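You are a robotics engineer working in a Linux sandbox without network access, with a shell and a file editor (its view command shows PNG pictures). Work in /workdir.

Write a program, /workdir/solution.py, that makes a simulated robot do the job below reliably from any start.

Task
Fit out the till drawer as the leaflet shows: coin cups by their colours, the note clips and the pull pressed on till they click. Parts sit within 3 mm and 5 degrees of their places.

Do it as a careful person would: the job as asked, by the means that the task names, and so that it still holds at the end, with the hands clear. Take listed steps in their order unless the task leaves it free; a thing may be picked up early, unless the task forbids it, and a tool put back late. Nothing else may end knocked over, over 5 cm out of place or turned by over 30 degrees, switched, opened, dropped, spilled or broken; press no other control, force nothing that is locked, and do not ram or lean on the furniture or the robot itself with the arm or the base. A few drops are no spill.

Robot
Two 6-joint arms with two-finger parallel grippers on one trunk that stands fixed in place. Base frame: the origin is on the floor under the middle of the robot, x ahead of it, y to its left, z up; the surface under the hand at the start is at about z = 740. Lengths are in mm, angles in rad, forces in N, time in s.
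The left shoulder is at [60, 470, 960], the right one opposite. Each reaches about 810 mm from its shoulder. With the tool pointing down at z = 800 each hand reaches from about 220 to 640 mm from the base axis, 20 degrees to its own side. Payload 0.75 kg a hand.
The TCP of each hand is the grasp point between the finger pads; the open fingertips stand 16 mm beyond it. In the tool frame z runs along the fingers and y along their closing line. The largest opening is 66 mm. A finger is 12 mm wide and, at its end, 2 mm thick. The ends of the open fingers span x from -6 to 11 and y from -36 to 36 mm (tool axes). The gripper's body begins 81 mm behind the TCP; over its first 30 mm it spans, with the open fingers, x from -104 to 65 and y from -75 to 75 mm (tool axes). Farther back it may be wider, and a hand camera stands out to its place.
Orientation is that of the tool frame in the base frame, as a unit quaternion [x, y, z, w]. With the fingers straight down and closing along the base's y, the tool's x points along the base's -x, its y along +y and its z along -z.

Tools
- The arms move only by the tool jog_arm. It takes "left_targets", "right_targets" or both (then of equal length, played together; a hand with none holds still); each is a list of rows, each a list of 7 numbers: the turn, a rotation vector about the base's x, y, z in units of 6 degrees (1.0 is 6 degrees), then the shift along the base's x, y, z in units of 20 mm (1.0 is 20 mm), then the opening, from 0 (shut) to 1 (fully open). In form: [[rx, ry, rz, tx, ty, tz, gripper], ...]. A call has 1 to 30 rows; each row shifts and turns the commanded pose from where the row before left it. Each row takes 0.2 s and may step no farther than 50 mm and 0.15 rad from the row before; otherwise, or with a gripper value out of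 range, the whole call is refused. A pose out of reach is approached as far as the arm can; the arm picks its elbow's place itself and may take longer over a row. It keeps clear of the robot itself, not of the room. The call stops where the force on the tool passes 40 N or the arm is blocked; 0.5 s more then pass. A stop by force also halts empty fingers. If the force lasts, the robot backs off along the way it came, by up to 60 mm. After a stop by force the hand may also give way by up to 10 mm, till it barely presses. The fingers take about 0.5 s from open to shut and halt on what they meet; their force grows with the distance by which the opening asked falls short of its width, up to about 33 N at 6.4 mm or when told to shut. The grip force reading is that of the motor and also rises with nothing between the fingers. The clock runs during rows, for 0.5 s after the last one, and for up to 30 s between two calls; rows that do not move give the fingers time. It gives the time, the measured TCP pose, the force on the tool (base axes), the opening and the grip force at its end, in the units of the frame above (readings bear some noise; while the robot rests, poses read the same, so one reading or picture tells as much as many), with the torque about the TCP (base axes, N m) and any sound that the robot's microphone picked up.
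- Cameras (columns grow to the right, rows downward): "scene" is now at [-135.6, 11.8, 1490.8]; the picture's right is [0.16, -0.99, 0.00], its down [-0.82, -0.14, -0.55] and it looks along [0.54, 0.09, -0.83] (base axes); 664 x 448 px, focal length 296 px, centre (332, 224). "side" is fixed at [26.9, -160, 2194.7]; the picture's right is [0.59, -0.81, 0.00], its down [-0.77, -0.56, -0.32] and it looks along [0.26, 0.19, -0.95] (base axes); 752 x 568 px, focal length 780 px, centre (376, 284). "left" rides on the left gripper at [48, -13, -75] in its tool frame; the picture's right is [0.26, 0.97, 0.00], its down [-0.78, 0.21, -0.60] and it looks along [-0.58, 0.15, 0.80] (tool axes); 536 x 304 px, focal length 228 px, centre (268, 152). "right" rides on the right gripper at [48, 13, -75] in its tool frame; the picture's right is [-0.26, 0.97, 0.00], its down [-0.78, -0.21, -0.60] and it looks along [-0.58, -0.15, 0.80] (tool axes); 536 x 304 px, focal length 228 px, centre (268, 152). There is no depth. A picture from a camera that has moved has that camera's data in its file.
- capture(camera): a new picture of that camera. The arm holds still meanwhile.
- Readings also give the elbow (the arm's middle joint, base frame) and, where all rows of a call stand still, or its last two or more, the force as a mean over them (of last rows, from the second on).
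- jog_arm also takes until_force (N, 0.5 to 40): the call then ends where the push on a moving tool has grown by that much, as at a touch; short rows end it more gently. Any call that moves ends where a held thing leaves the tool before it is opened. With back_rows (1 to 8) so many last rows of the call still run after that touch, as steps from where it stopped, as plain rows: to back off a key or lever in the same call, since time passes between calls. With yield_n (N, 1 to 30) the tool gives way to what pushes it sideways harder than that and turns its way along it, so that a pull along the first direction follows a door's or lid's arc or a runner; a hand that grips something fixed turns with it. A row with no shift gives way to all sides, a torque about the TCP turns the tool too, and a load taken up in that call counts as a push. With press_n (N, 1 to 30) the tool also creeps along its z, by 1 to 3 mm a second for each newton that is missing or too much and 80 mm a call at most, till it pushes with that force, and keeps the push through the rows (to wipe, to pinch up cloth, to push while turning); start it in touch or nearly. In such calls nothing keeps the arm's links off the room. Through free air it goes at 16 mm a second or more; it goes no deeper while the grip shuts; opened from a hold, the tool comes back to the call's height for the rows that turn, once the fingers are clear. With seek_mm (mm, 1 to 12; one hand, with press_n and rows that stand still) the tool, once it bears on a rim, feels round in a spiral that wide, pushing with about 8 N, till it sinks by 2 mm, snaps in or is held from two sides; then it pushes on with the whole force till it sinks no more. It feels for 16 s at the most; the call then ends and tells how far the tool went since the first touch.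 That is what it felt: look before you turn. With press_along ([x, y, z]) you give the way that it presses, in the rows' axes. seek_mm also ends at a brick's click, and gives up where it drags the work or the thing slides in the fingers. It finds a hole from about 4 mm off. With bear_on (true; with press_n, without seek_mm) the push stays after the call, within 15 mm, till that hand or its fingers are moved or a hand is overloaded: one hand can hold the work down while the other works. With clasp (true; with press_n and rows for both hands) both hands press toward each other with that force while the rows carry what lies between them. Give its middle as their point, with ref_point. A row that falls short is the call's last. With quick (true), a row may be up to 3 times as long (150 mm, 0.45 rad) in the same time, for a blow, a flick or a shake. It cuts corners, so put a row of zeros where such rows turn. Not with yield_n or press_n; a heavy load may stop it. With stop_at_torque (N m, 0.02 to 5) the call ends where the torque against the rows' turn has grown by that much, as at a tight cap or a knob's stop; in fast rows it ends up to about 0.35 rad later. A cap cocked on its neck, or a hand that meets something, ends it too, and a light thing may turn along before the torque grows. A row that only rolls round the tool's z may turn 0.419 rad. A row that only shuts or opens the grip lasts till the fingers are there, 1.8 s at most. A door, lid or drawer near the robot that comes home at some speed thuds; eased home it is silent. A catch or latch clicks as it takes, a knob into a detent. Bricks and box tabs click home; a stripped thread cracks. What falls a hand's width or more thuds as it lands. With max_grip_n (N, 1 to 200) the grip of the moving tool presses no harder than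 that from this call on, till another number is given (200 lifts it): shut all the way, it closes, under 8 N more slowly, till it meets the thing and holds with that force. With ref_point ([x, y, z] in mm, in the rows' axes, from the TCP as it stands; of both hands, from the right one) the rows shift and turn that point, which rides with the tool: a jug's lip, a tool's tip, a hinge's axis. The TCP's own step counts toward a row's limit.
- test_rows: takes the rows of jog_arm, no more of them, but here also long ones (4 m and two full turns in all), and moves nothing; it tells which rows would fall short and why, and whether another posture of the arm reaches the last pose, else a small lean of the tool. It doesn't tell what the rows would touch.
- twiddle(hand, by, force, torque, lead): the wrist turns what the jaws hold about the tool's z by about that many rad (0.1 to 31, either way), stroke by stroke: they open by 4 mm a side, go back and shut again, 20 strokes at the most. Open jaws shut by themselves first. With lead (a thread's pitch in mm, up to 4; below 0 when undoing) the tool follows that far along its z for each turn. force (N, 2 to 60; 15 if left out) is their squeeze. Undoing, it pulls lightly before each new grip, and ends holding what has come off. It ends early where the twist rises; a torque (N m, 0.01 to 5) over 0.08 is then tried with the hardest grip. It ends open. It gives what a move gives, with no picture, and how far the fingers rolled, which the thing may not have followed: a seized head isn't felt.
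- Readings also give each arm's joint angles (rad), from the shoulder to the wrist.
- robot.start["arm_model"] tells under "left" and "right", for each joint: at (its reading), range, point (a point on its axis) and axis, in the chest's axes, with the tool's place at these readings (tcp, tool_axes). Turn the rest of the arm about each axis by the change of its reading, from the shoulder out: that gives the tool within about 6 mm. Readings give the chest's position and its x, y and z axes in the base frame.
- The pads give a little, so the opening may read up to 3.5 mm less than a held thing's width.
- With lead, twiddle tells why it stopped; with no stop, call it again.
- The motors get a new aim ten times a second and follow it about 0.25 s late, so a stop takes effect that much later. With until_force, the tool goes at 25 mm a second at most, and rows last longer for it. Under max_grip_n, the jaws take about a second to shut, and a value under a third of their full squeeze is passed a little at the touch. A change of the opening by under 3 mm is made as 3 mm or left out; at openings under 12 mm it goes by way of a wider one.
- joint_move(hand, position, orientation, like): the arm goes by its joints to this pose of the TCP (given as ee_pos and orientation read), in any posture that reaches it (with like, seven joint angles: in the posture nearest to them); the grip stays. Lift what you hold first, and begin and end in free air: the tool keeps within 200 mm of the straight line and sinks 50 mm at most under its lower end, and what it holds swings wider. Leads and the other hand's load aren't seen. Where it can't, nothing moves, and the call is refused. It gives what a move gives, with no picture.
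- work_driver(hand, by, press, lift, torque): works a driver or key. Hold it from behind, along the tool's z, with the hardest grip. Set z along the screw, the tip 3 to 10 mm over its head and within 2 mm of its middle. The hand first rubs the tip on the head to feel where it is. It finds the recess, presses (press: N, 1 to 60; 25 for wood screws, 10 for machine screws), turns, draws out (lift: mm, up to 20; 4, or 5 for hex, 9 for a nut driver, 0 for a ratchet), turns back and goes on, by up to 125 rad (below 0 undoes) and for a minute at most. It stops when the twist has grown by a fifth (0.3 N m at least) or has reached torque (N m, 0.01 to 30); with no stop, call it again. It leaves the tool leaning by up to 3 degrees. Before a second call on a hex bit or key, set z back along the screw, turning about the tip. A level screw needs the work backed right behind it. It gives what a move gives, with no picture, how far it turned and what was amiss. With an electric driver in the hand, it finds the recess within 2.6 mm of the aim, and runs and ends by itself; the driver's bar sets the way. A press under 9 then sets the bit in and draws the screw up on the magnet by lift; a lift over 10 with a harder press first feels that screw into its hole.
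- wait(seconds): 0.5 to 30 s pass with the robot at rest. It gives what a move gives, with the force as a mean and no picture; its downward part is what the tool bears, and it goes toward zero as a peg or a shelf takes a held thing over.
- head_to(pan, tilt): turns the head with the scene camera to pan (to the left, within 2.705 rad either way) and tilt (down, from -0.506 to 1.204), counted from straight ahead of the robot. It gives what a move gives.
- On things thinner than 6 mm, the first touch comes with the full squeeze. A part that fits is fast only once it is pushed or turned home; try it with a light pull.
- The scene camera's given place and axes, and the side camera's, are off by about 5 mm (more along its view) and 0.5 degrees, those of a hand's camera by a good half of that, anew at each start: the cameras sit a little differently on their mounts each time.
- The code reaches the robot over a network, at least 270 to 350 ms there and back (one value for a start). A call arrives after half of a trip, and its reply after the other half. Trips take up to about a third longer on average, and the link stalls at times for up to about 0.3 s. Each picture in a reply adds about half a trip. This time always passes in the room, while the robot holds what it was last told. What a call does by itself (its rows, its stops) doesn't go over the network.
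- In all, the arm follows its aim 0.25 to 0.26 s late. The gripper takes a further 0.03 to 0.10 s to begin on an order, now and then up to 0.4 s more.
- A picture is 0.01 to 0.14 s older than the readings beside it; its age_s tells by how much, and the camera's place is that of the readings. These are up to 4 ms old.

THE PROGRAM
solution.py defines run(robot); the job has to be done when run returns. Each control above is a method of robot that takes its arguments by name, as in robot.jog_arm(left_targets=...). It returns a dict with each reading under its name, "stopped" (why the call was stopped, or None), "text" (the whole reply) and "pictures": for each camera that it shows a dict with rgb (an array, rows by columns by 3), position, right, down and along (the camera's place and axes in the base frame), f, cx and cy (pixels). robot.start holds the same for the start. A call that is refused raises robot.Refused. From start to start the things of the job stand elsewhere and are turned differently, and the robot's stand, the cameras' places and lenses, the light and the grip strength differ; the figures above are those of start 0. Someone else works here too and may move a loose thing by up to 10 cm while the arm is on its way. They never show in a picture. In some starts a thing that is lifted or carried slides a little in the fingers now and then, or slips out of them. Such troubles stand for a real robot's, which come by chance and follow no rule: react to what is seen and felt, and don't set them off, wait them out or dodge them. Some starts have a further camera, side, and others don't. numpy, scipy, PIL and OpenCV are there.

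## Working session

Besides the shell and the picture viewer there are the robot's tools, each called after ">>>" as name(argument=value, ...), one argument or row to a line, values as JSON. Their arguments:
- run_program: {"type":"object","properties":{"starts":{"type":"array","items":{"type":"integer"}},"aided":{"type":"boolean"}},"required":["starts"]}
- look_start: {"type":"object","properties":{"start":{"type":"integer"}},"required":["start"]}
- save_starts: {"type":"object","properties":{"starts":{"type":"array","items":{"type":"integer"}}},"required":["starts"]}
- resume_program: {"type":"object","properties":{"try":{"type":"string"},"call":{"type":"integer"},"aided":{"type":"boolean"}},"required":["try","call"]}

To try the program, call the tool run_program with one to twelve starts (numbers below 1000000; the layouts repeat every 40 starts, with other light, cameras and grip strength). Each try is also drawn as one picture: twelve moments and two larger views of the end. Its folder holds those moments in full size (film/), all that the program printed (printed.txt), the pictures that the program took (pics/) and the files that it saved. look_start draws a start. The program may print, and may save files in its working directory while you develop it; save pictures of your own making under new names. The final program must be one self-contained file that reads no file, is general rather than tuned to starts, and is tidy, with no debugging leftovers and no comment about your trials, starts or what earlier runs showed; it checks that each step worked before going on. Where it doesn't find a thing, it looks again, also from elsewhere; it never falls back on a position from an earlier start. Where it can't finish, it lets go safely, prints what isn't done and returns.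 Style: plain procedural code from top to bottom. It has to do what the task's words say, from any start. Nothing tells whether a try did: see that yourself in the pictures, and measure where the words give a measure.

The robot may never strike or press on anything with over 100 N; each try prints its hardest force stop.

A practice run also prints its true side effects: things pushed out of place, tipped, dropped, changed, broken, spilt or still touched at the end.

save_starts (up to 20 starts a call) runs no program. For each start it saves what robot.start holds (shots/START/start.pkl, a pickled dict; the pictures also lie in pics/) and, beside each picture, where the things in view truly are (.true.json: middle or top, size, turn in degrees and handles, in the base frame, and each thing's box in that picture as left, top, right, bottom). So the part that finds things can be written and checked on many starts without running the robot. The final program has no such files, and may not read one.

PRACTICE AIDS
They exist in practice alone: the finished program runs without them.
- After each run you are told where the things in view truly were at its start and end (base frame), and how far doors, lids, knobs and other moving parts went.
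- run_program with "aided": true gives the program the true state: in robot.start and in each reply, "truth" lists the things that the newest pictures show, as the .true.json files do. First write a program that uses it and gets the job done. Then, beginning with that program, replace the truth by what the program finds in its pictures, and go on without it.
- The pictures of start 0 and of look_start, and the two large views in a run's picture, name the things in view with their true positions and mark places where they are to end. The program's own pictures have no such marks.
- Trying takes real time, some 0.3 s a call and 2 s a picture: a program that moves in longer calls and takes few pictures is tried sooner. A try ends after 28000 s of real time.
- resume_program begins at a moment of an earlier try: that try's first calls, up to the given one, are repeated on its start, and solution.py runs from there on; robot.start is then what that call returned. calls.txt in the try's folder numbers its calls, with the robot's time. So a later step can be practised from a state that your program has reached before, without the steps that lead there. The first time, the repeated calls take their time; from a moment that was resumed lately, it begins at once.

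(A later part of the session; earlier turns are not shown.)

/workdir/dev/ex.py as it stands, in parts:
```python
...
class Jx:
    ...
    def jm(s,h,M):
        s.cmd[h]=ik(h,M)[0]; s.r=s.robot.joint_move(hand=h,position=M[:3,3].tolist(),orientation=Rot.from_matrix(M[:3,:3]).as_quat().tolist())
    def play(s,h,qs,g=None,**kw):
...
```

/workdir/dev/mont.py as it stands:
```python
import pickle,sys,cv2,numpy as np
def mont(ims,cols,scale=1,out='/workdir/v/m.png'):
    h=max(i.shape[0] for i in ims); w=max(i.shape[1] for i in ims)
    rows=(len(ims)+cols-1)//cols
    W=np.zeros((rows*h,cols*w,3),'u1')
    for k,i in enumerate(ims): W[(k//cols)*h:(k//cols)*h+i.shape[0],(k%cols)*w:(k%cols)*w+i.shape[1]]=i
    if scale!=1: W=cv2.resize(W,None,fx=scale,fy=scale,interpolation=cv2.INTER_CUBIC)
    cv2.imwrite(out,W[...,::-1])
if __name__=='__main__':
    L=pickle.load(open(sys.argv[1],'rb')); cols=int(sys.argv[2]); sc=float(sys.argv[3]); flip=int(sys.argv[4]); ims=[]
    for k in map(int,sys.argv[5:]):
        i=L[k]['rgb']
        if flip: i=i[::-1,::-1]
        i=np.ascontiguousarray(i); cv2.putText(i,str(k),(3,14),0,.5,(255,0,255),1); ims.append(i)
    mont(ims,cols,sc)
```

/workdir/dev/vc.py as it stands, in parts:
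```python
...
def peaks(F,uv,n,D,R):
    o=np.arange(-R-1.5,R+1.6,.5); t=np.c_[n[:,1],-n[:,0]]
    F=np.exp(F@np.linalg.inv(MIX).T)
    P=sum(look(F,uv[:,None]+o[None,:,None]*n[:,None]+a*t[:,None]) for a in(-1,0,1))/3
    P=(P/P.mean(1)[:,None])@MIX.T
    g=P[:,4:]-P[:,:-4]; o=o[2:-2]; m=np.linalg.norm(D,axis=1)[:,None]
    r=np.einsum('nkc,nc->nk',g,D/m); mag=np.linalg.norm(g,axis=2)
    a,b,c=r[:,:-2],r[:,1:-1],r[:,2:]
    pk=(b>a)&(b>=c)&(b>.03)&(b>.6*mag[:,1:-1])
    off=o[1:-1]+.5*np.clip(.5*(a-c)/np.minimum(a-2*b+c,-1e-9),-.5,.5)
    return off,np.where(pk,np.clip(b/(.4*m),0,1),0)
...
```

View /workdir/v/m.png

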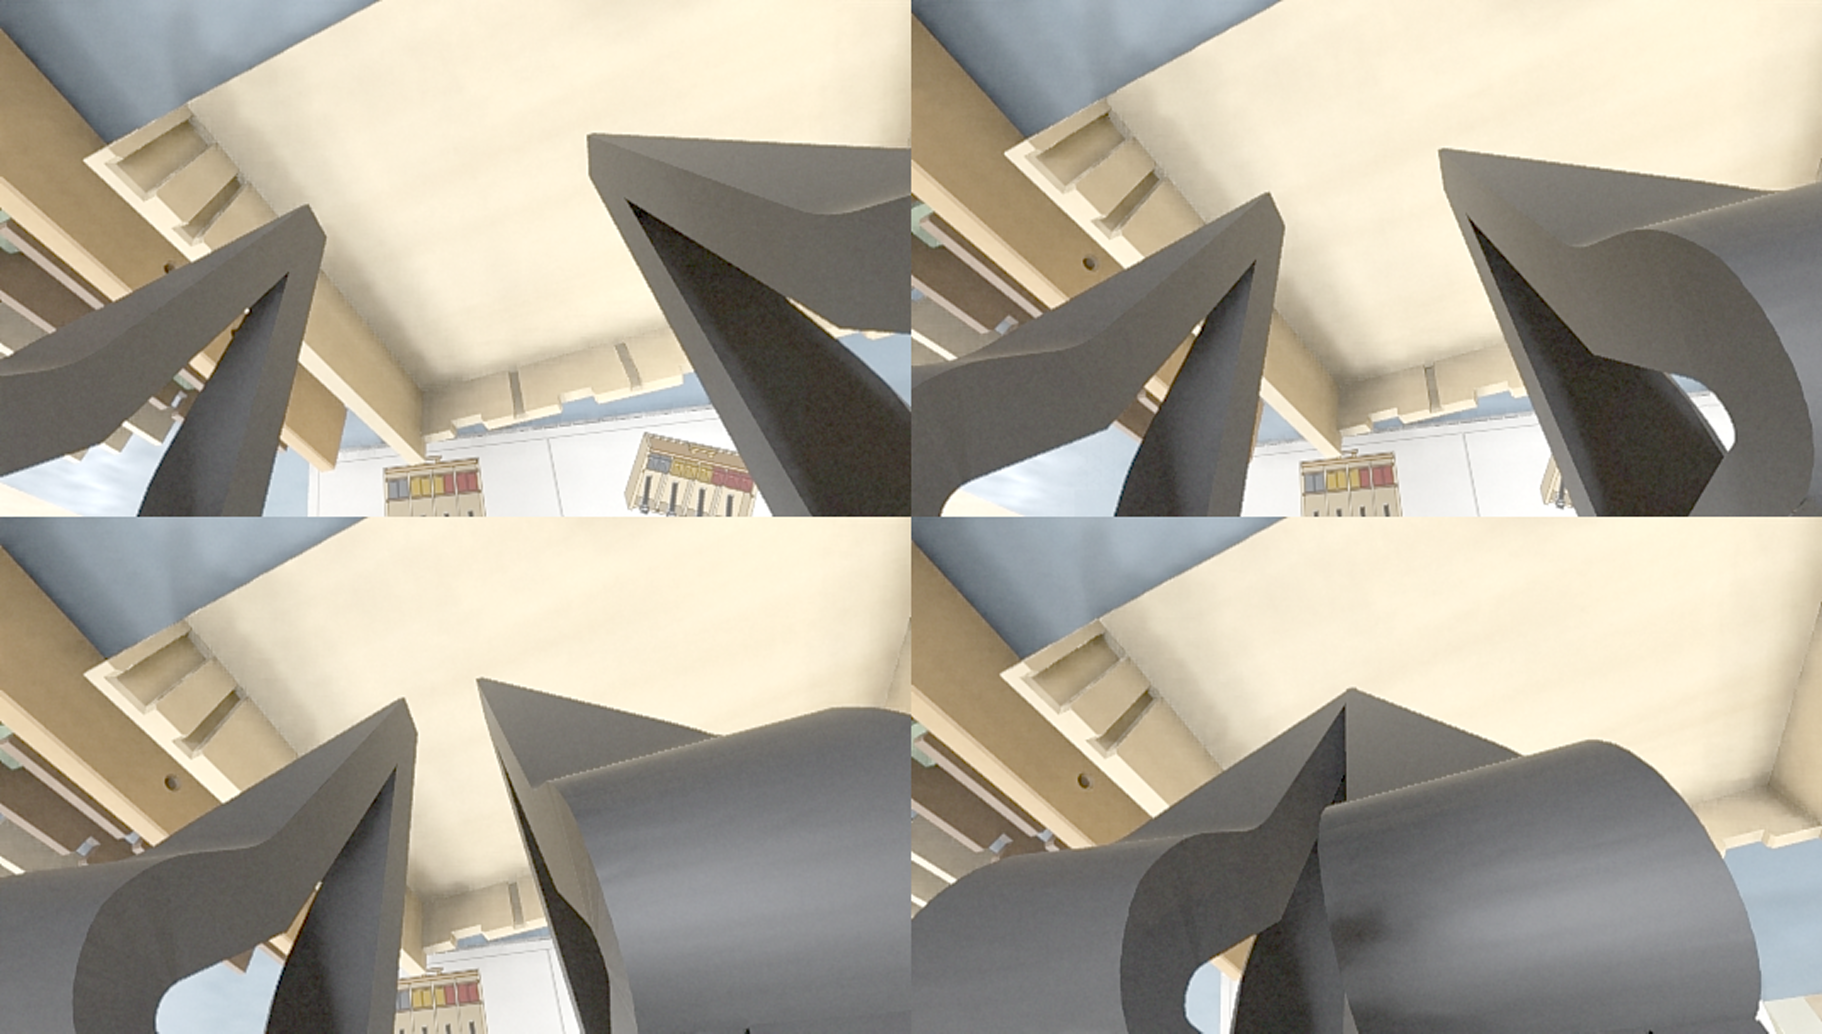

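View /workdir/v/m2.png

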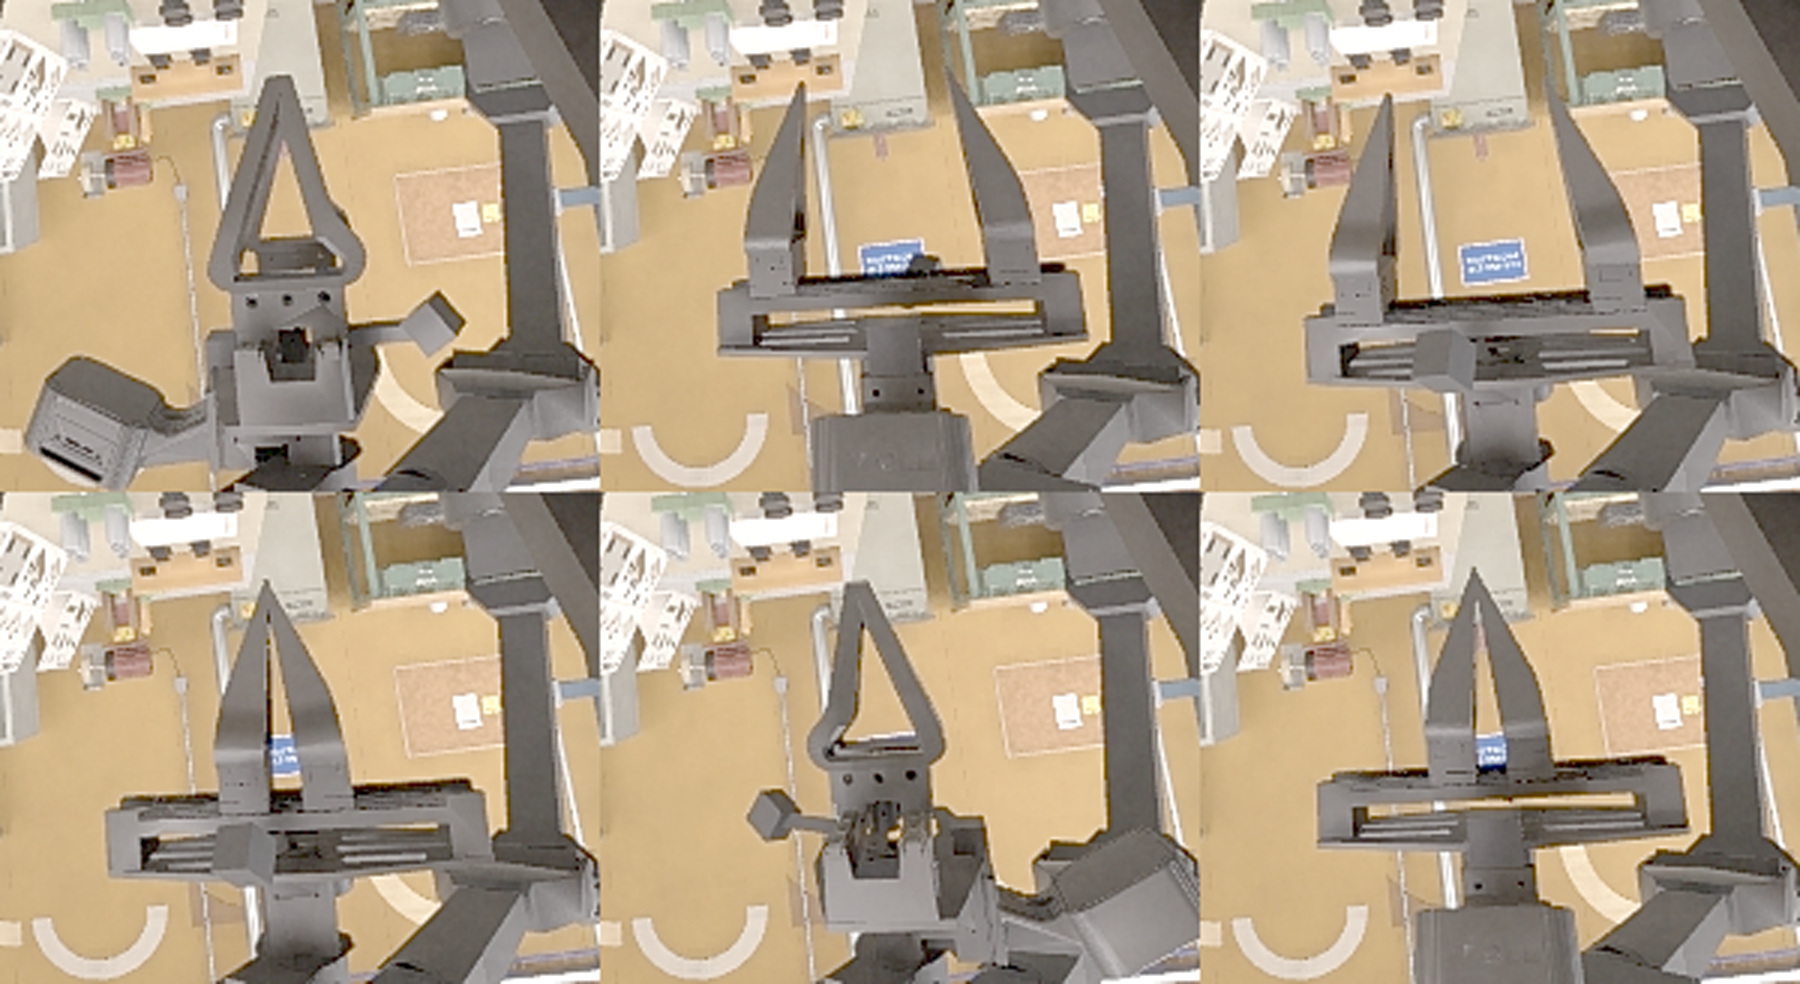

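```bash
mkdir -p /workdir/src; cd /workdir/src; cat > 01_head.py <<'E'
"""Fits out the till drawer: long dividers, short dividers, front, coin cups, note clips, pull.

Every thing is a set of convex pieces. Its edges are fitted to the pictures, and one Kalman filter
keeps the places of all things together with the errors of the joints and of the cameras' mounts.
Each part is taken, passed from hand to hand where one hand cannot do it all, seated, and checked.
Lengths are in mm and angles in rad; a frame is a 4 x 4 matrix; a twist is (shift, rotation vector).
"""
from types import SimpleNamespace as Record

import cv2
import numpy as np
from scipy.spatial import ConvexHull
from scipy.spatial.transform import Rotation

cv2.setNumThreads(1)
X, Y, Z = 0, 1, 2
DEG = np.pi / 180
rng = np.random.default_rng(1)
inv, norm = np.linalg.inv, np.linalg.norm
E
cat > 02_geom.py <<'E'
# ---------------------------------------------------------------- frames and arm kinematics

LINKS = [((0, 0, 0), Z), ((0, 0, 0), Y), ((59.55, 0, 300), Y), ((0, 0, 300), Z), ((0, 0, 0), Y), ((0, 0, 0), Z)]
WRIST_TO_TCP = 199.7
JOINT_LOW = np.array([-3.0, -1.75, 0.45, -2.95, -1.75, -2.95])
JOINT_HIGH = np.array([3.0, 1.2, 3.0, 2.95, 2.12, 2.95])


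def shift(x=0., y=0., z=0.):
    M = np.eye(4)
    M[:3, 3] = x, y, z
    return M


def spin(axis, angle):
    """The turn about a coordinate axis; an array of angles gives a stack of frames."""
    M = np.zeros(np.shape(angle) + (4, 4)) + np.eye(4)
    i, j = (axis + 1) % 3, (axis + 2) % 3
    M[..., i, i] = M[..., j, j] = np.cos(angle)
    M[..., j, i] = np.sin(angle)
    M[..., i, j] = -np.sin(angle)
    return M


def frame_of(twist):
    M = shift(*twist[:3])
    M[:3, :3] = Rotation.from_rotvec(twist[3:]).as_matrix()
    return M


def twist_of(M):
    return np.r_[M[:3, 3], Rotation.from_matrix(M[:3, :3]).as_rotvec()]


def gap(A, B):
    """The shift and the turn that lead from frame A to frame B, in the base's axes."""
    return np.r_[B[:3, 3] - A[:3, 3], Rotation.from_matrix(B[:3, :3] @ A[:3, :3].T).as_rotvec()]


def adjoint(M):
    R = M[:3, :3]
    return np.block([[R, np.cross(M[:3, 3], R.T).T], [np.zeros((3, 3)), R]])


def apply(M, points):
    return points @ np.swapaxes(M[..., :3, :3], -1, -2) + (M[..., None, :3, 3] if M.ndim > 2 else M[:3, 3])


def unit(v):
    return v / (norm(v, axis=-1, keepdims=True) + 1e-12)


def shoulder(side):
    return np.array([60., 470. * side, 960.])


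def joint_frames(side, q):
    """The frames after each of the six joints, and the tool's."""
    frames = [shift(*shoulder(side))]
    for (offset, axis), angle in zip(LINKS, q):
        frames.append(frames[-1] @ shift(*offset) @ spin(axis, -side * angle if axis == Z else angle))
    return frames[1:] + [frames[-1] @ shift(z=WRIST_TO_TCP)]


def forward(side, q):
    return joint_frames(side, q)[-1]


def joint_twists(side, q, about=(0, 0, 0)):
    """The 6 x 6 matrix that takes small joint motions to the tool's twist about a point."""
    frames = joint_frames(side, q)
    axes = np.array([M[:3, axis] * (-side if axis == Z else 1) for M, (_, axis) in zip(frames, LINKS)])
    return np.vstack([np.cross([M[:3, 3] - about for M in frames[:6]], axes).T, axes.T])


def backward(side, M):
    """The joint angles, elbow up, for a tool frame or a stack of them."""
    wrist = M[..., :3, 3] - WRIST_TO_TCP * M[..., :3, 2] - shoulder(side)
    upper, fore, crank = np.hypot(59.55, 300), 300, np.arctan2(59.55, 300)
    bend = np.arccos(np.clip(((wrist ** 2).sum(-1) - upper ** 2 - fore ** 2) / (2 * upper * fore), -1, 1))
    heading = np.arctan2(wrist[..., Y], wrist[..., X])
    lift = (np.arctan2(norm(wrist[..., :2], axis=-1), wrist[..., Z]) - crank
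            - np.arctan2(fore * np.sin(bend), upper + fore * np.cos(bend)))
    W = spin(Y, -lift - bend - crank) @ spin(Z, -heading) @ M
    return np.stack([-side * heading, lift, bend + crank, -side * np.arctan2(W[..., 1, 2], W[..., 0, 2]),
                     np.arccos(np.clip(W[..., 2, 2], -1, 1)), -side * np.arctan2(W[..., 2, 1], -W[..., 2, 0])], -1)
E
cat > 03_solid.py <<'E'
# ---------------------------------------------------------------- solids made of convex pieces

COLOURS = dict(table=(110, 135, 165), birch=(235, 205, 150), walnut=(120, 80, 55), oak=(215, 160, 95),
               green=(140, 170, 115), red=(200, 70, 55), yellow=(215, 175, 50), grey=(150, 152, 160),
               black=(60, 58, 62), brass=(190, 150, 50), white=(240, 240, 240), hole=(80, 55, 30))
MOST_CORNERS, MOST_FACES = 16, 12


def prism(outline, axis, low, high):
    return np.vstack([np.insert(np.array(outline, float), axis, v, 1) for v in (low, high)])


def block(x0, x1, y0, y1, z0, z1):
    return prism([(x0, y0), (x1, y0), (x1, y1), (x0, y1)], Z, z0, z1)


def octagon(a, b, radius):
    return [(a + radius * np.cos(t), b + radius * np.sin(t)) for t in np.arange(22.5, 360, 45) * DEG]


def spans(low, high, gaps):
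    """What is left of a stretch when gaps, each (middle, width), are cut out."""
    ends = [low] + [c + s * w / 2 for c, w in sorted(gaps) for s in (-1, 1)] + [high]
    return list(zip(ends[::2], ends[1::2]))


def faces(corners):
    planes = ConvexHull(corners).equations
    same = np.abs(planes[:, None] - planes).max(2) < 1e-5
    return planes[same.argmax(1) == np.arange(len(planes))]


def distance(planes, points):
    """How far each point is at least from the pieces; below 0 inside."""
    flat = planes.reshape(-1, 4)
    return (points @ flat[:, :3].T + flat[:, 3]).reshape(len(points), *planes.shape[:2]).max(2).min(1)


def enter(planes, start, ray):
    """How far along each ray, and by which face, it enters the piece paired with it."""
    slope = np.einsum('nfk,nk->nf', planes[..., :3], ray)
    slope[slope == 0] = 1e-12
    reach = -(np.einsum('nfk,nk->nf', planes[..., :3], start) + planes[..., 3]) / slope
    near = np.where(slope < 0, reach, -1e12)
    far, depth = np.where(slope > 0, reach, 1e12).min(1), near.max(1)
    return np.where((depth < far) & (depth > 0), depth, np.inf), near.argmax(1)


def edge_samples(pieces, step):
    """Rows of (piece, corner, other corner, share of the way) along all edges of the pieces."""
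    rows = []
    for k, corners in enumerate(pieces):
        planes = faces(corners)
        on = (np.abs(corners @ planes[:, :3].T + planes[:, 3]) < 1e-5) * 1
        for i, j in np.argwhere(np.triu(on @ on.T >= 2, 1)):
            length = norm(corners[i] - corners[j])
            count = int(np.ceil(length / step / (1 + length / 100))) if length > 1 else 0
            rows += [(k, i, j, (n + .5) / count) for n in range(count)]
    return rows


def openness(planes, corners, plane):
    """The share of the light that reaches a face past the pieces close to it."""
    corners = corners[np.abs(corners @ plane[:3] + plane[3]) < 1e-5]
    spots = rng.dirichlet(np.full(len(corners), .6), 60) @ corners + .05 * plane[:3]
    spots = spots[distance(planes, spots) > 0]
    if len(spots) == 0:
        return 1.
    spots, rays, n = np.resize(spots, (60, 3)), unit(unit(rng.normal(size=(60, 3))) + plane[:3]), len(planes)
    depth = enter(np.tile(planes, (60, 1, 1)), np.repeat(spots, n, 0), np.repeat(rays, n, 0))[0]
    return np.mean(depth.reshape(60, n).min(1) > 15)


def solid(pieces, colour, step=2.5, holes=()):
    """A shape: its pieces, points on its real edges, and the shade of its faces. Holes are drawn as dark patches."""
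    colours = [colour] * len(pieces) + ['hole'] * len(holes)
    pieces = [*pieces, *holes]
    corners = np.array([np.resize(c, (MOST_CORNERS, 3)) for c in pieces])
    planes = np.array([np.resize(faces(c), (MOST_FACES, 4)) for c in pieces])
    rows = edge_samples(pieces, step)
    a, b = (np.array([pieces[row[0]][row[n]] for row in rows]) for n in (1, 2))
    points, tangents = a + (b - a) * np.array([row[3:] for row in rows]), unit(b - a)
    u = unit(np.cross(tangents, [.3, .5, .81]))
    ring = np.array([np.cos(t) * u + np.sin(t) * np.cross(tangents, u) for t in np.arange(.7, 360, 10) * DEG])
    inside = np.array([distance(planes, points + .05 * way) < 0 for way in ring])
    real = (np.abs(inside.sum(0) - 18) > 1) & (inside.sum(0) < 35)
    light = [np.resize([openness(planes, c, face) for face in faces(c)], MOST_FACES) for c in pieces]
    low, high = corners.min((0, 1)), corners.max((0, 1))
    return Record(corners=corners, planes=planes, points=points[real], tangents=tangents[real], colour=colour,
                  inward=unit((ring * inside[..., None]).sum(0))[real], low=low, high=high,
                  middle=(low + high) / 2, radius=norm(high - low) / 2,
                  tint=(.35 + .65 * np.array(light))[..., None] * np.array([COLOURS[c] for c in colours])[:, None])
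E
cat > 06_edges.py <<'E'
# ---------------------------------------------------------------- fitting a shape's edges to a picture

MIX = np.array([[.3, .5, .2], [1, -1, 0], [0, 1, -1]], 'f4')


def picture(shot):
    rgb = np.asarray(shot['rgb'], 'f4')[..., :3]
    light = rgb + np.float32(.1 * np.percentile(rgb[::4, ::4], 90))
    return Record(rgb=rgb, light=light, tone=np.log(light) @ MIX.T, f=shot['f'], size=np.array(rgb.shape[1::-1]),
                  centre=np.array([shot['cx'], shot['cy']]) - .5, blurred={}, maps={})


def project(pic, points):
    return points[..., :2] / np.maximum(points[..., 2:], 1) * pic.f + pic.centre


def rays_through(pic, pixels):
    return np.c_[(pixels - pic.centre) / pic.f, np.ones(len(pixels))]


def sample(image, pixels):
    where = pixels.reshape(len(pixels), -1, 2).astype('f4')
    values = cv2.remap(image, where, None, cv2.INTER_LINEAR, borderMode=cv2.BORDER_REPLICATE)
    return values.reshape(pixels.shape[:-1] + image.shape[2:])


def stage(pic, bodies, up):
    """The pieces of the bodies, each (shape, frame in the camera), made ready for tracing rays."""
    normals = np.vstack([shape.planes[..., :3] @ M[:3, :3].T for shape, M in bodies])
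    offsets = np.vstack([shape.planes[..., 3] - shape.planes[..., :3] @ (M[:3, 3] @ M[:3, :3]) for shape, M in bodies])
    corners = np.vstack([apply(M, shape.corners) for shape, M in bodies])
    pixels, ahead = project(pic, corners), corners[..., Z].max(1) > 1
    tint = np.vstack([shape.tint for shape, _ in bodies]) * (.72 + .28 * normals @ up)[..., None]
    return Record(planes=np.dstack([normals, offsets])[ahead], tint=tint[ahead], pixels=pixels[ahead],
                  low=pixels[ahead].min(1), high=pixels[ahead].max(1))


def trace(pic, scene, pixels):
    """The depth and the tone that the model shows at the pixels."""
    u, v = pixels[:, :1], pixels[:, 1:]
    ray, piece = np.nonzero((u > scene.low[:, 0]) & (u < scene.high[:, 0]) & (v > scene.low[:, 1]) & (v < scene.high[:, 1]))
    reach, face = enter(scene.planes[piece], np.zeros((len(ray), 3)), rays_through(pic, pixels)[ray])
    order = np.argsort(-reach)[np.isinf(reach).sum():]
    depth, tint = np.full(len(pixels), np.inf), np.tile(np.array(COLOURS['table'], float), (len(pixels), 1))
    depth[ray[order]], tint[ray[order]] = reach[order], scene.tint[piece[order], face[order]]
    return depth, np.log(tint + 20) @ MIX.T


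def visible_edges(pic, shape, M, others, up, spacing=2.):
    """The shape's edge points that show: pixel, normal, expected step of tone, and change with the shape's twist."""
    points = apply(M, shape.points)
    pixels = project(pic, points)
    along = project(pic, points + shape.tangents @ M[:3, :3].T) - pixels
    stretch = norm(along, axis=1)
    keep = (points[:, Z] > 20) & (pixels > 3).all(1) & (pixels < pic.size - 4).all(1) & (stretch * points[:, Z] > .25 * pic.f)
    index = np.flatnonzero(keep & (np.arange(len(keep)) * .618 % 1 < 2.5 * stretch / spacing))
    scene = stage(pic, [(shape, M)] + others, up)
    index = index[trace(pic, scene, pixels[index])[0] > points[index, Z] - .3]
    normal = unit(along[index])[:, ::-1] * [-1, 1]
    (depth_a, tone_a), (depth_b, tone_b) = (trace(pic, scene, pixels[index] + s * normal) for s in (.9, -.9))
    keep = (norm(tone_a - tone_b, axis=1) > .08) & (np.minimum(depth_a, depth_b) > .85 * points[index, Z])
    index, normal = index[keep], normal[keep]
    P = points[index]
    by_shift = np.c_[normal, -(normal * P[:, :2]).sum(1) / P[:, Z]] * pic.f / P[:, 2:] @ M[:3, :3]
    return Record(index=index, pixels=pixels[index], normal=normal, step=(tone_a - tone_b)[keep],
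                  slope=np.c_[by_shift, np.cross(shape.points[index], by_shift)])


def edge_peaks(pic, edges, reach):
    """Where, across each edge, the picture has a step like the expected one, and how strong it is."""
    offsets = np.arange(-reach - 1.5, reach + 1.6, .5)
    line = edges.pixels[:, None] + offsets[:, None] * edges.normal[:, None]
    profile = sum(sample(pic.light, line + a * edges.normal[:, None, ::-1] * [1, -1]) for a in (-1, 0, 1))
    profile = (profile / profile.mean(1, keepdims=True)) @ MIX.T
    step = profile[:, 4:] - profile[:, :-4]
    match = np.einsum('nkc,nc->nk', step, unit(edges.step))
    a, b, c = match[:, :-2], match[:, 1:-1], match[:, 2:]
    peak = (b > a) & (b >= c) & (b > .03) & (b > .6 * norm(step[:, 1:-1], axis=2))
    where = offsets[3:-3] + .5 * np.clip(.5 * (a - c) / np.minimum(a - 2 * b + c, -1e-9), -.5, .5)
    return where, peak * np.clip(b / (.4 * norm(edges.step, axis=1, keepdims=True)), 0, 1)


def search_twist(pic, edges, spread):
    """The twist, drawn from the given spread, that lays the edges best on the picture's."""
    pick = rng.permutation(len(edges.index))[:160]
    pixels, normal, slope, step = edges.pixels[pick], edges.normal[pick], edges.slope[pick], edges.step[pick]
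    weight = (step / (step ** 2).sum(1, keepdims=True)).astype('f4')
    doubt = np.sqrt(np.mean((slope @ spread * slope).sum(1)))
    tries = np.vstack([np.zeros(6), rng.multivariate_normal(np.zeros(6), spread, int(np.clip(150 * doubt, 400, 2500)))])
    for width in np.minimum([5, 4, 3, 2, 1.5], max(1.5, round(doubt / 2))):
        if width not in pic.blurred:
            pic.blurred[width] = cv2.GaussianBlur(pic.tone, None, .6 * width)
        at = pixels + (tries @ slope.T)[..., None] * normal
        seen = sample(pic.blurred[width], at + width * normal) - sample(pic.blurred[width], at - width * normal)
        score = np.clip(np.einsum('knc,nc->kn', seen, weight), -.3, .7).mean(1)
        best = tries[np.argsort(.002 * (tries @ inv(spread) * tries).sum(1) - score)[:20]]
        scatter = rng.multivariate_normal(np.zeros(6), .3 * np.cov(best.T) + .002 * spread, 300)
        tries = np.vstack([best, np.tile(best, (15, 1)) + scatter])
    return best[0]


def fit_edges(pic, shape, M, spread, others, up):
    """Fits a shape, expected at frame M in the camera with the given spread. None if too little of it shows."""
    twist, prior = np.zeros(6), inv(spread)
    edges = visible_edges(pic, shape, M, others, up)
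    if len(edges.index) < 10:
        return None
    doubt = np.sqrt(np.mean((edges.slope @ spread * edges.slope).sum(1)))
    if doubt > 2.5:
        twist = search_twist(pic, edges, spread)
    for reach, widths in [(6, (3, 2, 2)), (4, (2, 1.5, 1, 1)), (3, (1, .7, .7))][0 if doubt > 2.5 else 1:]:
        if twist.any():
            edges = visible_edges(pic, shape, M @ frame_of(twist), others, up)
        if len(edges.index) < 10:
            return None
        where, strength = edge_peaks(pic, edges, reach)
        change = np.zeros(6)
        for width in widths:
            weights = strength * np.exp(-.5 * ((where - (edges.slope @ change)[:, None]) / width) ** 2)
            total = weights.sum(1)
            found, trust = (weights * where).sum(1) / (total + 1e-12), total / (total + .15)
            weighted = edges.slope.T * trust / (width ** 2 * (2 + len(trust) / 60))
            info, pull = weighted @ edges.slope, weighted @ (found + edges.slope @ twist)
            change = np.linalg.solve(info + prior, pull) - twist
        twist = twist + change
    return Record(twist=twist, info=info, pull=pull, score=trust.mean(), count=len(trust), edges=edges, trust=trust,
                  surprise=twist @ prior @ twist, found=found - edges.slope @ change)
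E
cat > /workdir/dev/lib.py <<'E'
"""loads src/*.py into this namespace, plus drawing helpers"""
import os; os.environ['OMP_NUM_THREADS']=os.environ['OPENBLAS_NUM_THREADS']='1'
import glob,pickle,time,sys
for _f in sorted(glob.glob('/workdir/src/[0-9]*.py')): exec(compile(open(_f).read(),_f,'exec'))
np.set_printoptions(precision=2,suppress=True,linewidth=170)
from mont import mont
def overlay(pic,bodies,show=None,scale=2,gamma=.7,up=np.array([0,0,-1.])):
    im=cv2.resize((np.clip(pic.rgb/np.percentile(pic.rgb,98),0,1)**gamma*255).astype('u1'),None,fx=scale,fy=scale,interpolation=cv2.INTER_CUBIC)
    sc=stage(pic,bodies,up)
    for k,(s,M) in enumerate(bodies):
        if show is not None and k not in show: continue
        P=apply(M,s.points); ok=P[:,2]>15; uv=project(pic,P); ok&=(uv>0).all(1)&(uv<pic.size).all(1)
        if not ok.any(): continue
        P=P[ok]; tn=s.tangents[ok]@M[:3,:3].T; v=trace(pic,sc,uv[ok])[0]>P[:,2]-.3
        for a,b in zip(project(pic,(P-.45*tn)[v]),project(pic,(P+.45*tn)[v])):
            cv2.line(im,tuple((((a+.5)*scale-.5)*16).astype(int).tolist()),tuple((((b+.5)*scale-.5)*16).astype(int).tolist()),(255,0,255),1,cv2.LINE_AA,4)
    return im
def campose(p):
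    M=shift(*p['position']); M[:3,:3]=Rotation.from_matrix(np.array([p['right'],p['down'],p['along']]).T).as_matrix(); return M
def mount0(s):
    r=np.array([.256*s,.9667,0]); a=np.array([-.577,.1528*s,.8022]); M=shift(48,-13.3*s,-74.2); M[:3,:3]=Rotation.from_matrix(np.array([r,np.cross(a,r),a]).T).as_matrix(); return M
def shapefit(build,b,free,colour,groups,iters=5,step=2.5,wide=2.,lim=2.):
    """groups: list of dict(views=[dict(pic,M (camera<-group frame),arg,others)], G (group frame->shape, refined), S prior cov)"""
    b=dict(b)
    for it in range(iters):
        cache={}; H=np.eye(len(free))*.02; g=np.zeros(len(free)); sc=[]; keep=[]
        for gr in groups:
            gr.setdefault('t',np.zeros(6)); A=inv(gr['S']); ga=-A@gr['t']; B=np.zeros((6,len(free)))
            for v in gr['views']:
                arg=v.get('arg')
                if arg not in cache:
                    mk=lambda b:build(b) if arg is None else build(b,arg)
                    P0=mk(b); S=solid(P0,colour,step); rows=edge_samples(P0,step)
                    pts=lambda P:np.array([P[k][i]+(P[k][j]-P[k][i])*t for k,i,j,t in rows])
                    base=pts(P0); from scipy.spatial import cKDTree; ix=cKDTree(base).query(S.points)[1]
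                    cache[arg]=S,np.stack([(pts(mk({**b,k:b[k]+.01}))-base)[ix]/.01 for k in free],2)
                S,dP=cache[arg]; M=v['M']@gr['G']@frame_of(gr['t']); v['body']=(S,M); up=v.get('up',np.array([0,0,-1.]))
                if 'own' in v:
                    f=fit_edges(v['pic'],S,M,v['own'],v.get('others',[]),up)
                    if f is None: continue
                    M=M@frame_of(f.twist); v['body']=(S,M)
                e=visible_edges(v['pic'],S,M,v.get('others',[]),up)
                if len(e.index)<10: continue
                s=max(.8,wide*.6**it); off,st=edge_peaks(v['pic'],e,int(3*s+2))
                w=st*np.exp(-.5*(off/s)**2); W=w.sum(1); y=(w*off).sum(1)/(W+1e-12); W=W/(W+.15); sc.append(W.mean()); v['score']=W.mean(); W=W/(2+len(W)/60)
                Js=np.einsum('ni,nik->nk',e.slope[:,:3],dP[e.index]); J=e.slope; Wm=np.diag(W)
                if 'own' in v:
                    y=y+J@f.twist; Wm=Wm-Wm@J@inv(J.T@Wm@J+inv(v['own']))@J.T@Wm
                A=A+J.T@Wm@J; ga+=J.T@Wm@y; B+=J.T@Wm@Js; H+=Js.T@Wm@Js; g+=Js.T@Wm@y
            H-=B.T@inv(A)@B; g-=B.T@inv(A)@ga; keep.append((gr,A,ga,B))
        d=np.clip(np.linalg.solve(H,g),-lim,lim)
        for gr,A,ga,B in keep: gr['t']=gr['t']+np.linalg.solve(A,ga-B@d)
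        for k,x in zip(free,d): b[k]=round(b[k]+float(x),2)
    print(np.percentile(sc,[10,50,90]),' '.join(f'{k}={b[k]}±{s:.1f}' for k,s in zip(free,np.sqrt(np.diag(inv(H))))))
    return b
def SD(*a): return np.diag(np.array(a,float)*[1,1,1,DEG,DEG,DEG])**2
E
cd /workdir/dev; cat > t8.py <<'E'
from lib import *
L=pickle.load(open('../runs/006_start14/log.pkl','rb')); pic=picture(L[53]); C=mount0(-1)
def tri(obs):
    A=[];b=[]
    for s,w,u,v in obs:
        r=C[:3,:3]@unit(rays_through(pic,np.array([[u,v]])/1.7)[0]); o=C[:3,3]-[0,s*w/2,0]
        r=r*[1,s,1]; o=o*[1,s,1]; P=np.eye(3)-np.outer(r,r); A.append(P); b.append(P@o)
    x=np.linalg.lstsq(np.vstack(A),np.hstack(b),rcond=None); return x[0],x[1]
print('near tip',tri([(-1,66,305,205),(-1,40,357,193),(-1,17,402,181),(1,66,589,134),(1,40,529,150),(1,17,479,161)]))
print('far tip',tri([(-1,66,326,237),(-1,40,373,225),(-1,17,417,214),(1,66,589,175),(1,40,533,187)]))
print('junction',tri([(-1,66,75,368),(-1,40,160,350),(-1,17,265,328),(1,66,820,215),(1,40,672,247),(1,17,540,268)]))
print('window tip',tri([(-1,66,289,272),(-1,40,345,259),(-1,17,396,249),(1,66,625,198),(1,40,557,215)]))
print('window knee',tri([(-1,66,103,445),(-1,40,203,421),(-1,17,290,408),(1,66,840,328),(1,40,683,355),(1,17,553,378)]))
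E
python t8.py
```

```text
near tip (array([12.28,  1.06, 10.33]), array([0.67]))
far tip (array([ 2.42,  0.6 , 10.65]), array([0.54]))
junction (array([ 23.24,   6.85, -45.13]), array([1.55]))
window tip (array([ 5.26,  2.78, -7.26]), array([0.5]))
window knee (array([ 14.61,   6.18, -50.17]), array([2.27]))
```

```bash
cd /workdir/dev; cat > t9.py <<'E'
from lib import *
def taper(a,b): return np.array([(x,y,z) for z,x0,x1,y0,y1 in (a,b) for x in (x0,x1) for y in (y0,y1)],float)
def finger(b,w):
    g=Record(**b)
    s0=(16,g.tx0,g.tx1,g.ty,g.ty+g.tt); s1=(g.zj,g.ax0,g.ax1,g.yi,g.yo)
    P=[taper(s0,s1),prism([(g.ax0,g.zj),(g.ax1,g.zj),(g.bx1,g.bz1),(g.bx2,g.bz2),(g.bx3,-58),(18,-62),(-18,-62),(g.bx0,-55)],Y,g.yi2,g.yo2)]
    return [(p+[0,w/2,0])*[1,s,1] for s in(1,-1) for p in P]
b=dict(tx0=-2,tx1=8,ty=0,tt=1.2,zj=-40,ax0=-19,ax1=19,yi=6,yo=22,bx1=24,bz1=-46,bx2=26,bz2=-52,bx3=24,bx0=-23,yi2=7,yo2=24)
G=[]
def group(h,ps):
    s=1 if h=='left' else -1; C=mount0(s); A=adjoint(C)
    return dict(G=np.eye(4),S=A@SD(2.5,2.5,4,.25,.25,.25)@A.T,views=[dict(pic=picture(p),M=inv(C),arg=w,up=-C[2,:3]) for p,w in ps])
for run in('006_start14','006_start20'):
    L=pickle.load(open(f'../runs/{run}/log.pkl','rb'))
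    for h in('left','right'): G.append(group(h,[(p,p['state'][h+'_width']) for p in L if p['tag'].startswith('finger') and p['cam']==h]))
for s in range(24):
    d=pickle.load(open(f'../shots/{s}/start.pkl','rb'))
    for h in('left','right'): G.append(group(h,[(d['pictures'][h],66.)]))
def init():
  S=solid(finger(b,66),'black')
  for g in G:
    v=g['views'][0]; f=fit_edges(v['pic'],S,v['M'],g['S'],[],v['up']); g['t']=f.twist
for k in range(3):
    init(); b=shapefit(finger,b,[k for k in b if k not in('ty',)],'black',G,iters=5,wide=6 if k<2 else 2)
T=np.array([twist_of(g['views'][0]['M']@frame_of(g['t'])@inv(g['views'][0]['M']))*[1,1,1,57,57,57] for g in G]); print(T.mean(0),T.std(0))
pickle.dump(b,open('finger.pkl','wb'))
mont([overlay(v['pic'],[v['body']],scale=1.5 if 0 else 2,gamma=.5) for v in [G[1]['views'][i] for i in(0,2,4,6)]],2,.8)
E
time python t9.py
```

```text
[0.36 0.47 0.57] tx0=-0.98±0.2 tx1=7.55±0.2 tt=2.05±0.2 zj=-39.7±0.1 ax0=-21.64±0.2 ax1=19.17±0.2 yi=5.72±0.1 yo=24.06±0.1 bx1=26.42±0.3 bz1=-48.75±0.3 bx2=26.17±0.3 bz2=-52.17±1.2 bx3=24.54±0.2 bx0=-24.99±0.3 yi2=6.22±0.0 yo2=23.18±0.1
[0.56 0.7  0.77] tx0=-2.23±0.2 tx1=7.41±0.2 tt=0.69±0.2 zj=-39.27±0.1 ax0=-22.43±0.2 ax1=18.41±0.2 yi=5.6±0.1 yo=25.28±0.2 bx1=27.72±0.2 bz1=-49.78±0.1 bx2=26.84±7.1 bz2=-51.41±7.1 bx3=25.11±0.2 bx0=-24.54±0.3 yi2=5.72±0.0 yo2=22.29±0.1
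[0.54 0.64 0.71] tx0=-2.27±0.2 tx1=7.57±0.2 tt=0.95±0.2 zj=-39.71±0.2 ax0=-22.41±0.2 ax1=18.83±0.2 yi=5.6±0.1 yo=25.18±0.2 bx1=28.24±0.1 bz1=-49.83±0.1 bx2=26.84±7.1 bz2=-51.41±7.1 bx3=25.43±0.2 bx0=-23.45±0.3 yi2=5.5±0.0 yo2=22.12±0.1
[ 0.43 -0.65 -0.02  0.    0.    0.01] [1.88 1.47 4.15 0.09 0.07 0.15]
real	0m10.378s
user	0m9.307s
sys	0m1.039s
```

View /workdir/v/m.png

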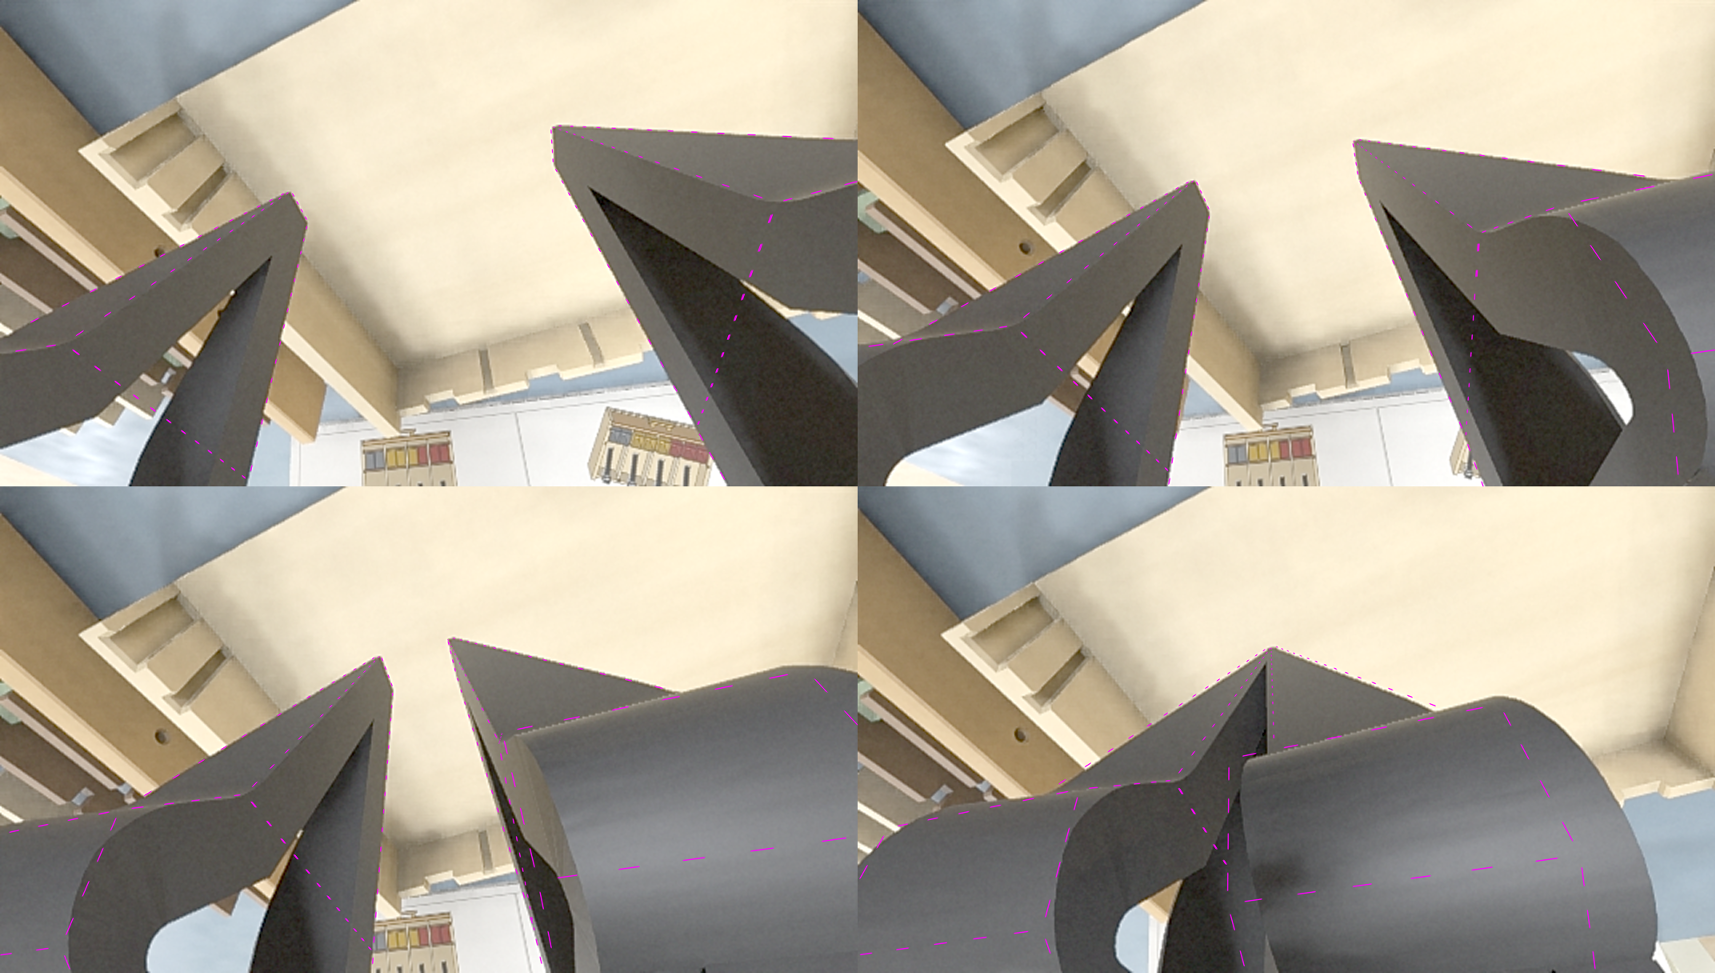

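```bash
cd /workdir/dev; python - <<'E'
from lib import *
L=pickle.load(open('../runs/008_start61/log.pkl','rb'))
g=lambda i:np.ascontiguousarray(np.clip((i/np.percentile(i,98))**.7*255,0,255).astype('u1'))
ims=[]
for k in (10,11,12,13,14,15,16,17,18,19,29,30):
    i=g(L[k]['rgb']); cv2.putText(i,str(k),(3,14),0,.5,(255,0,255),1); ims.append(i)
mont(ims,3,1.15)
E
```

```text
(no output)
```

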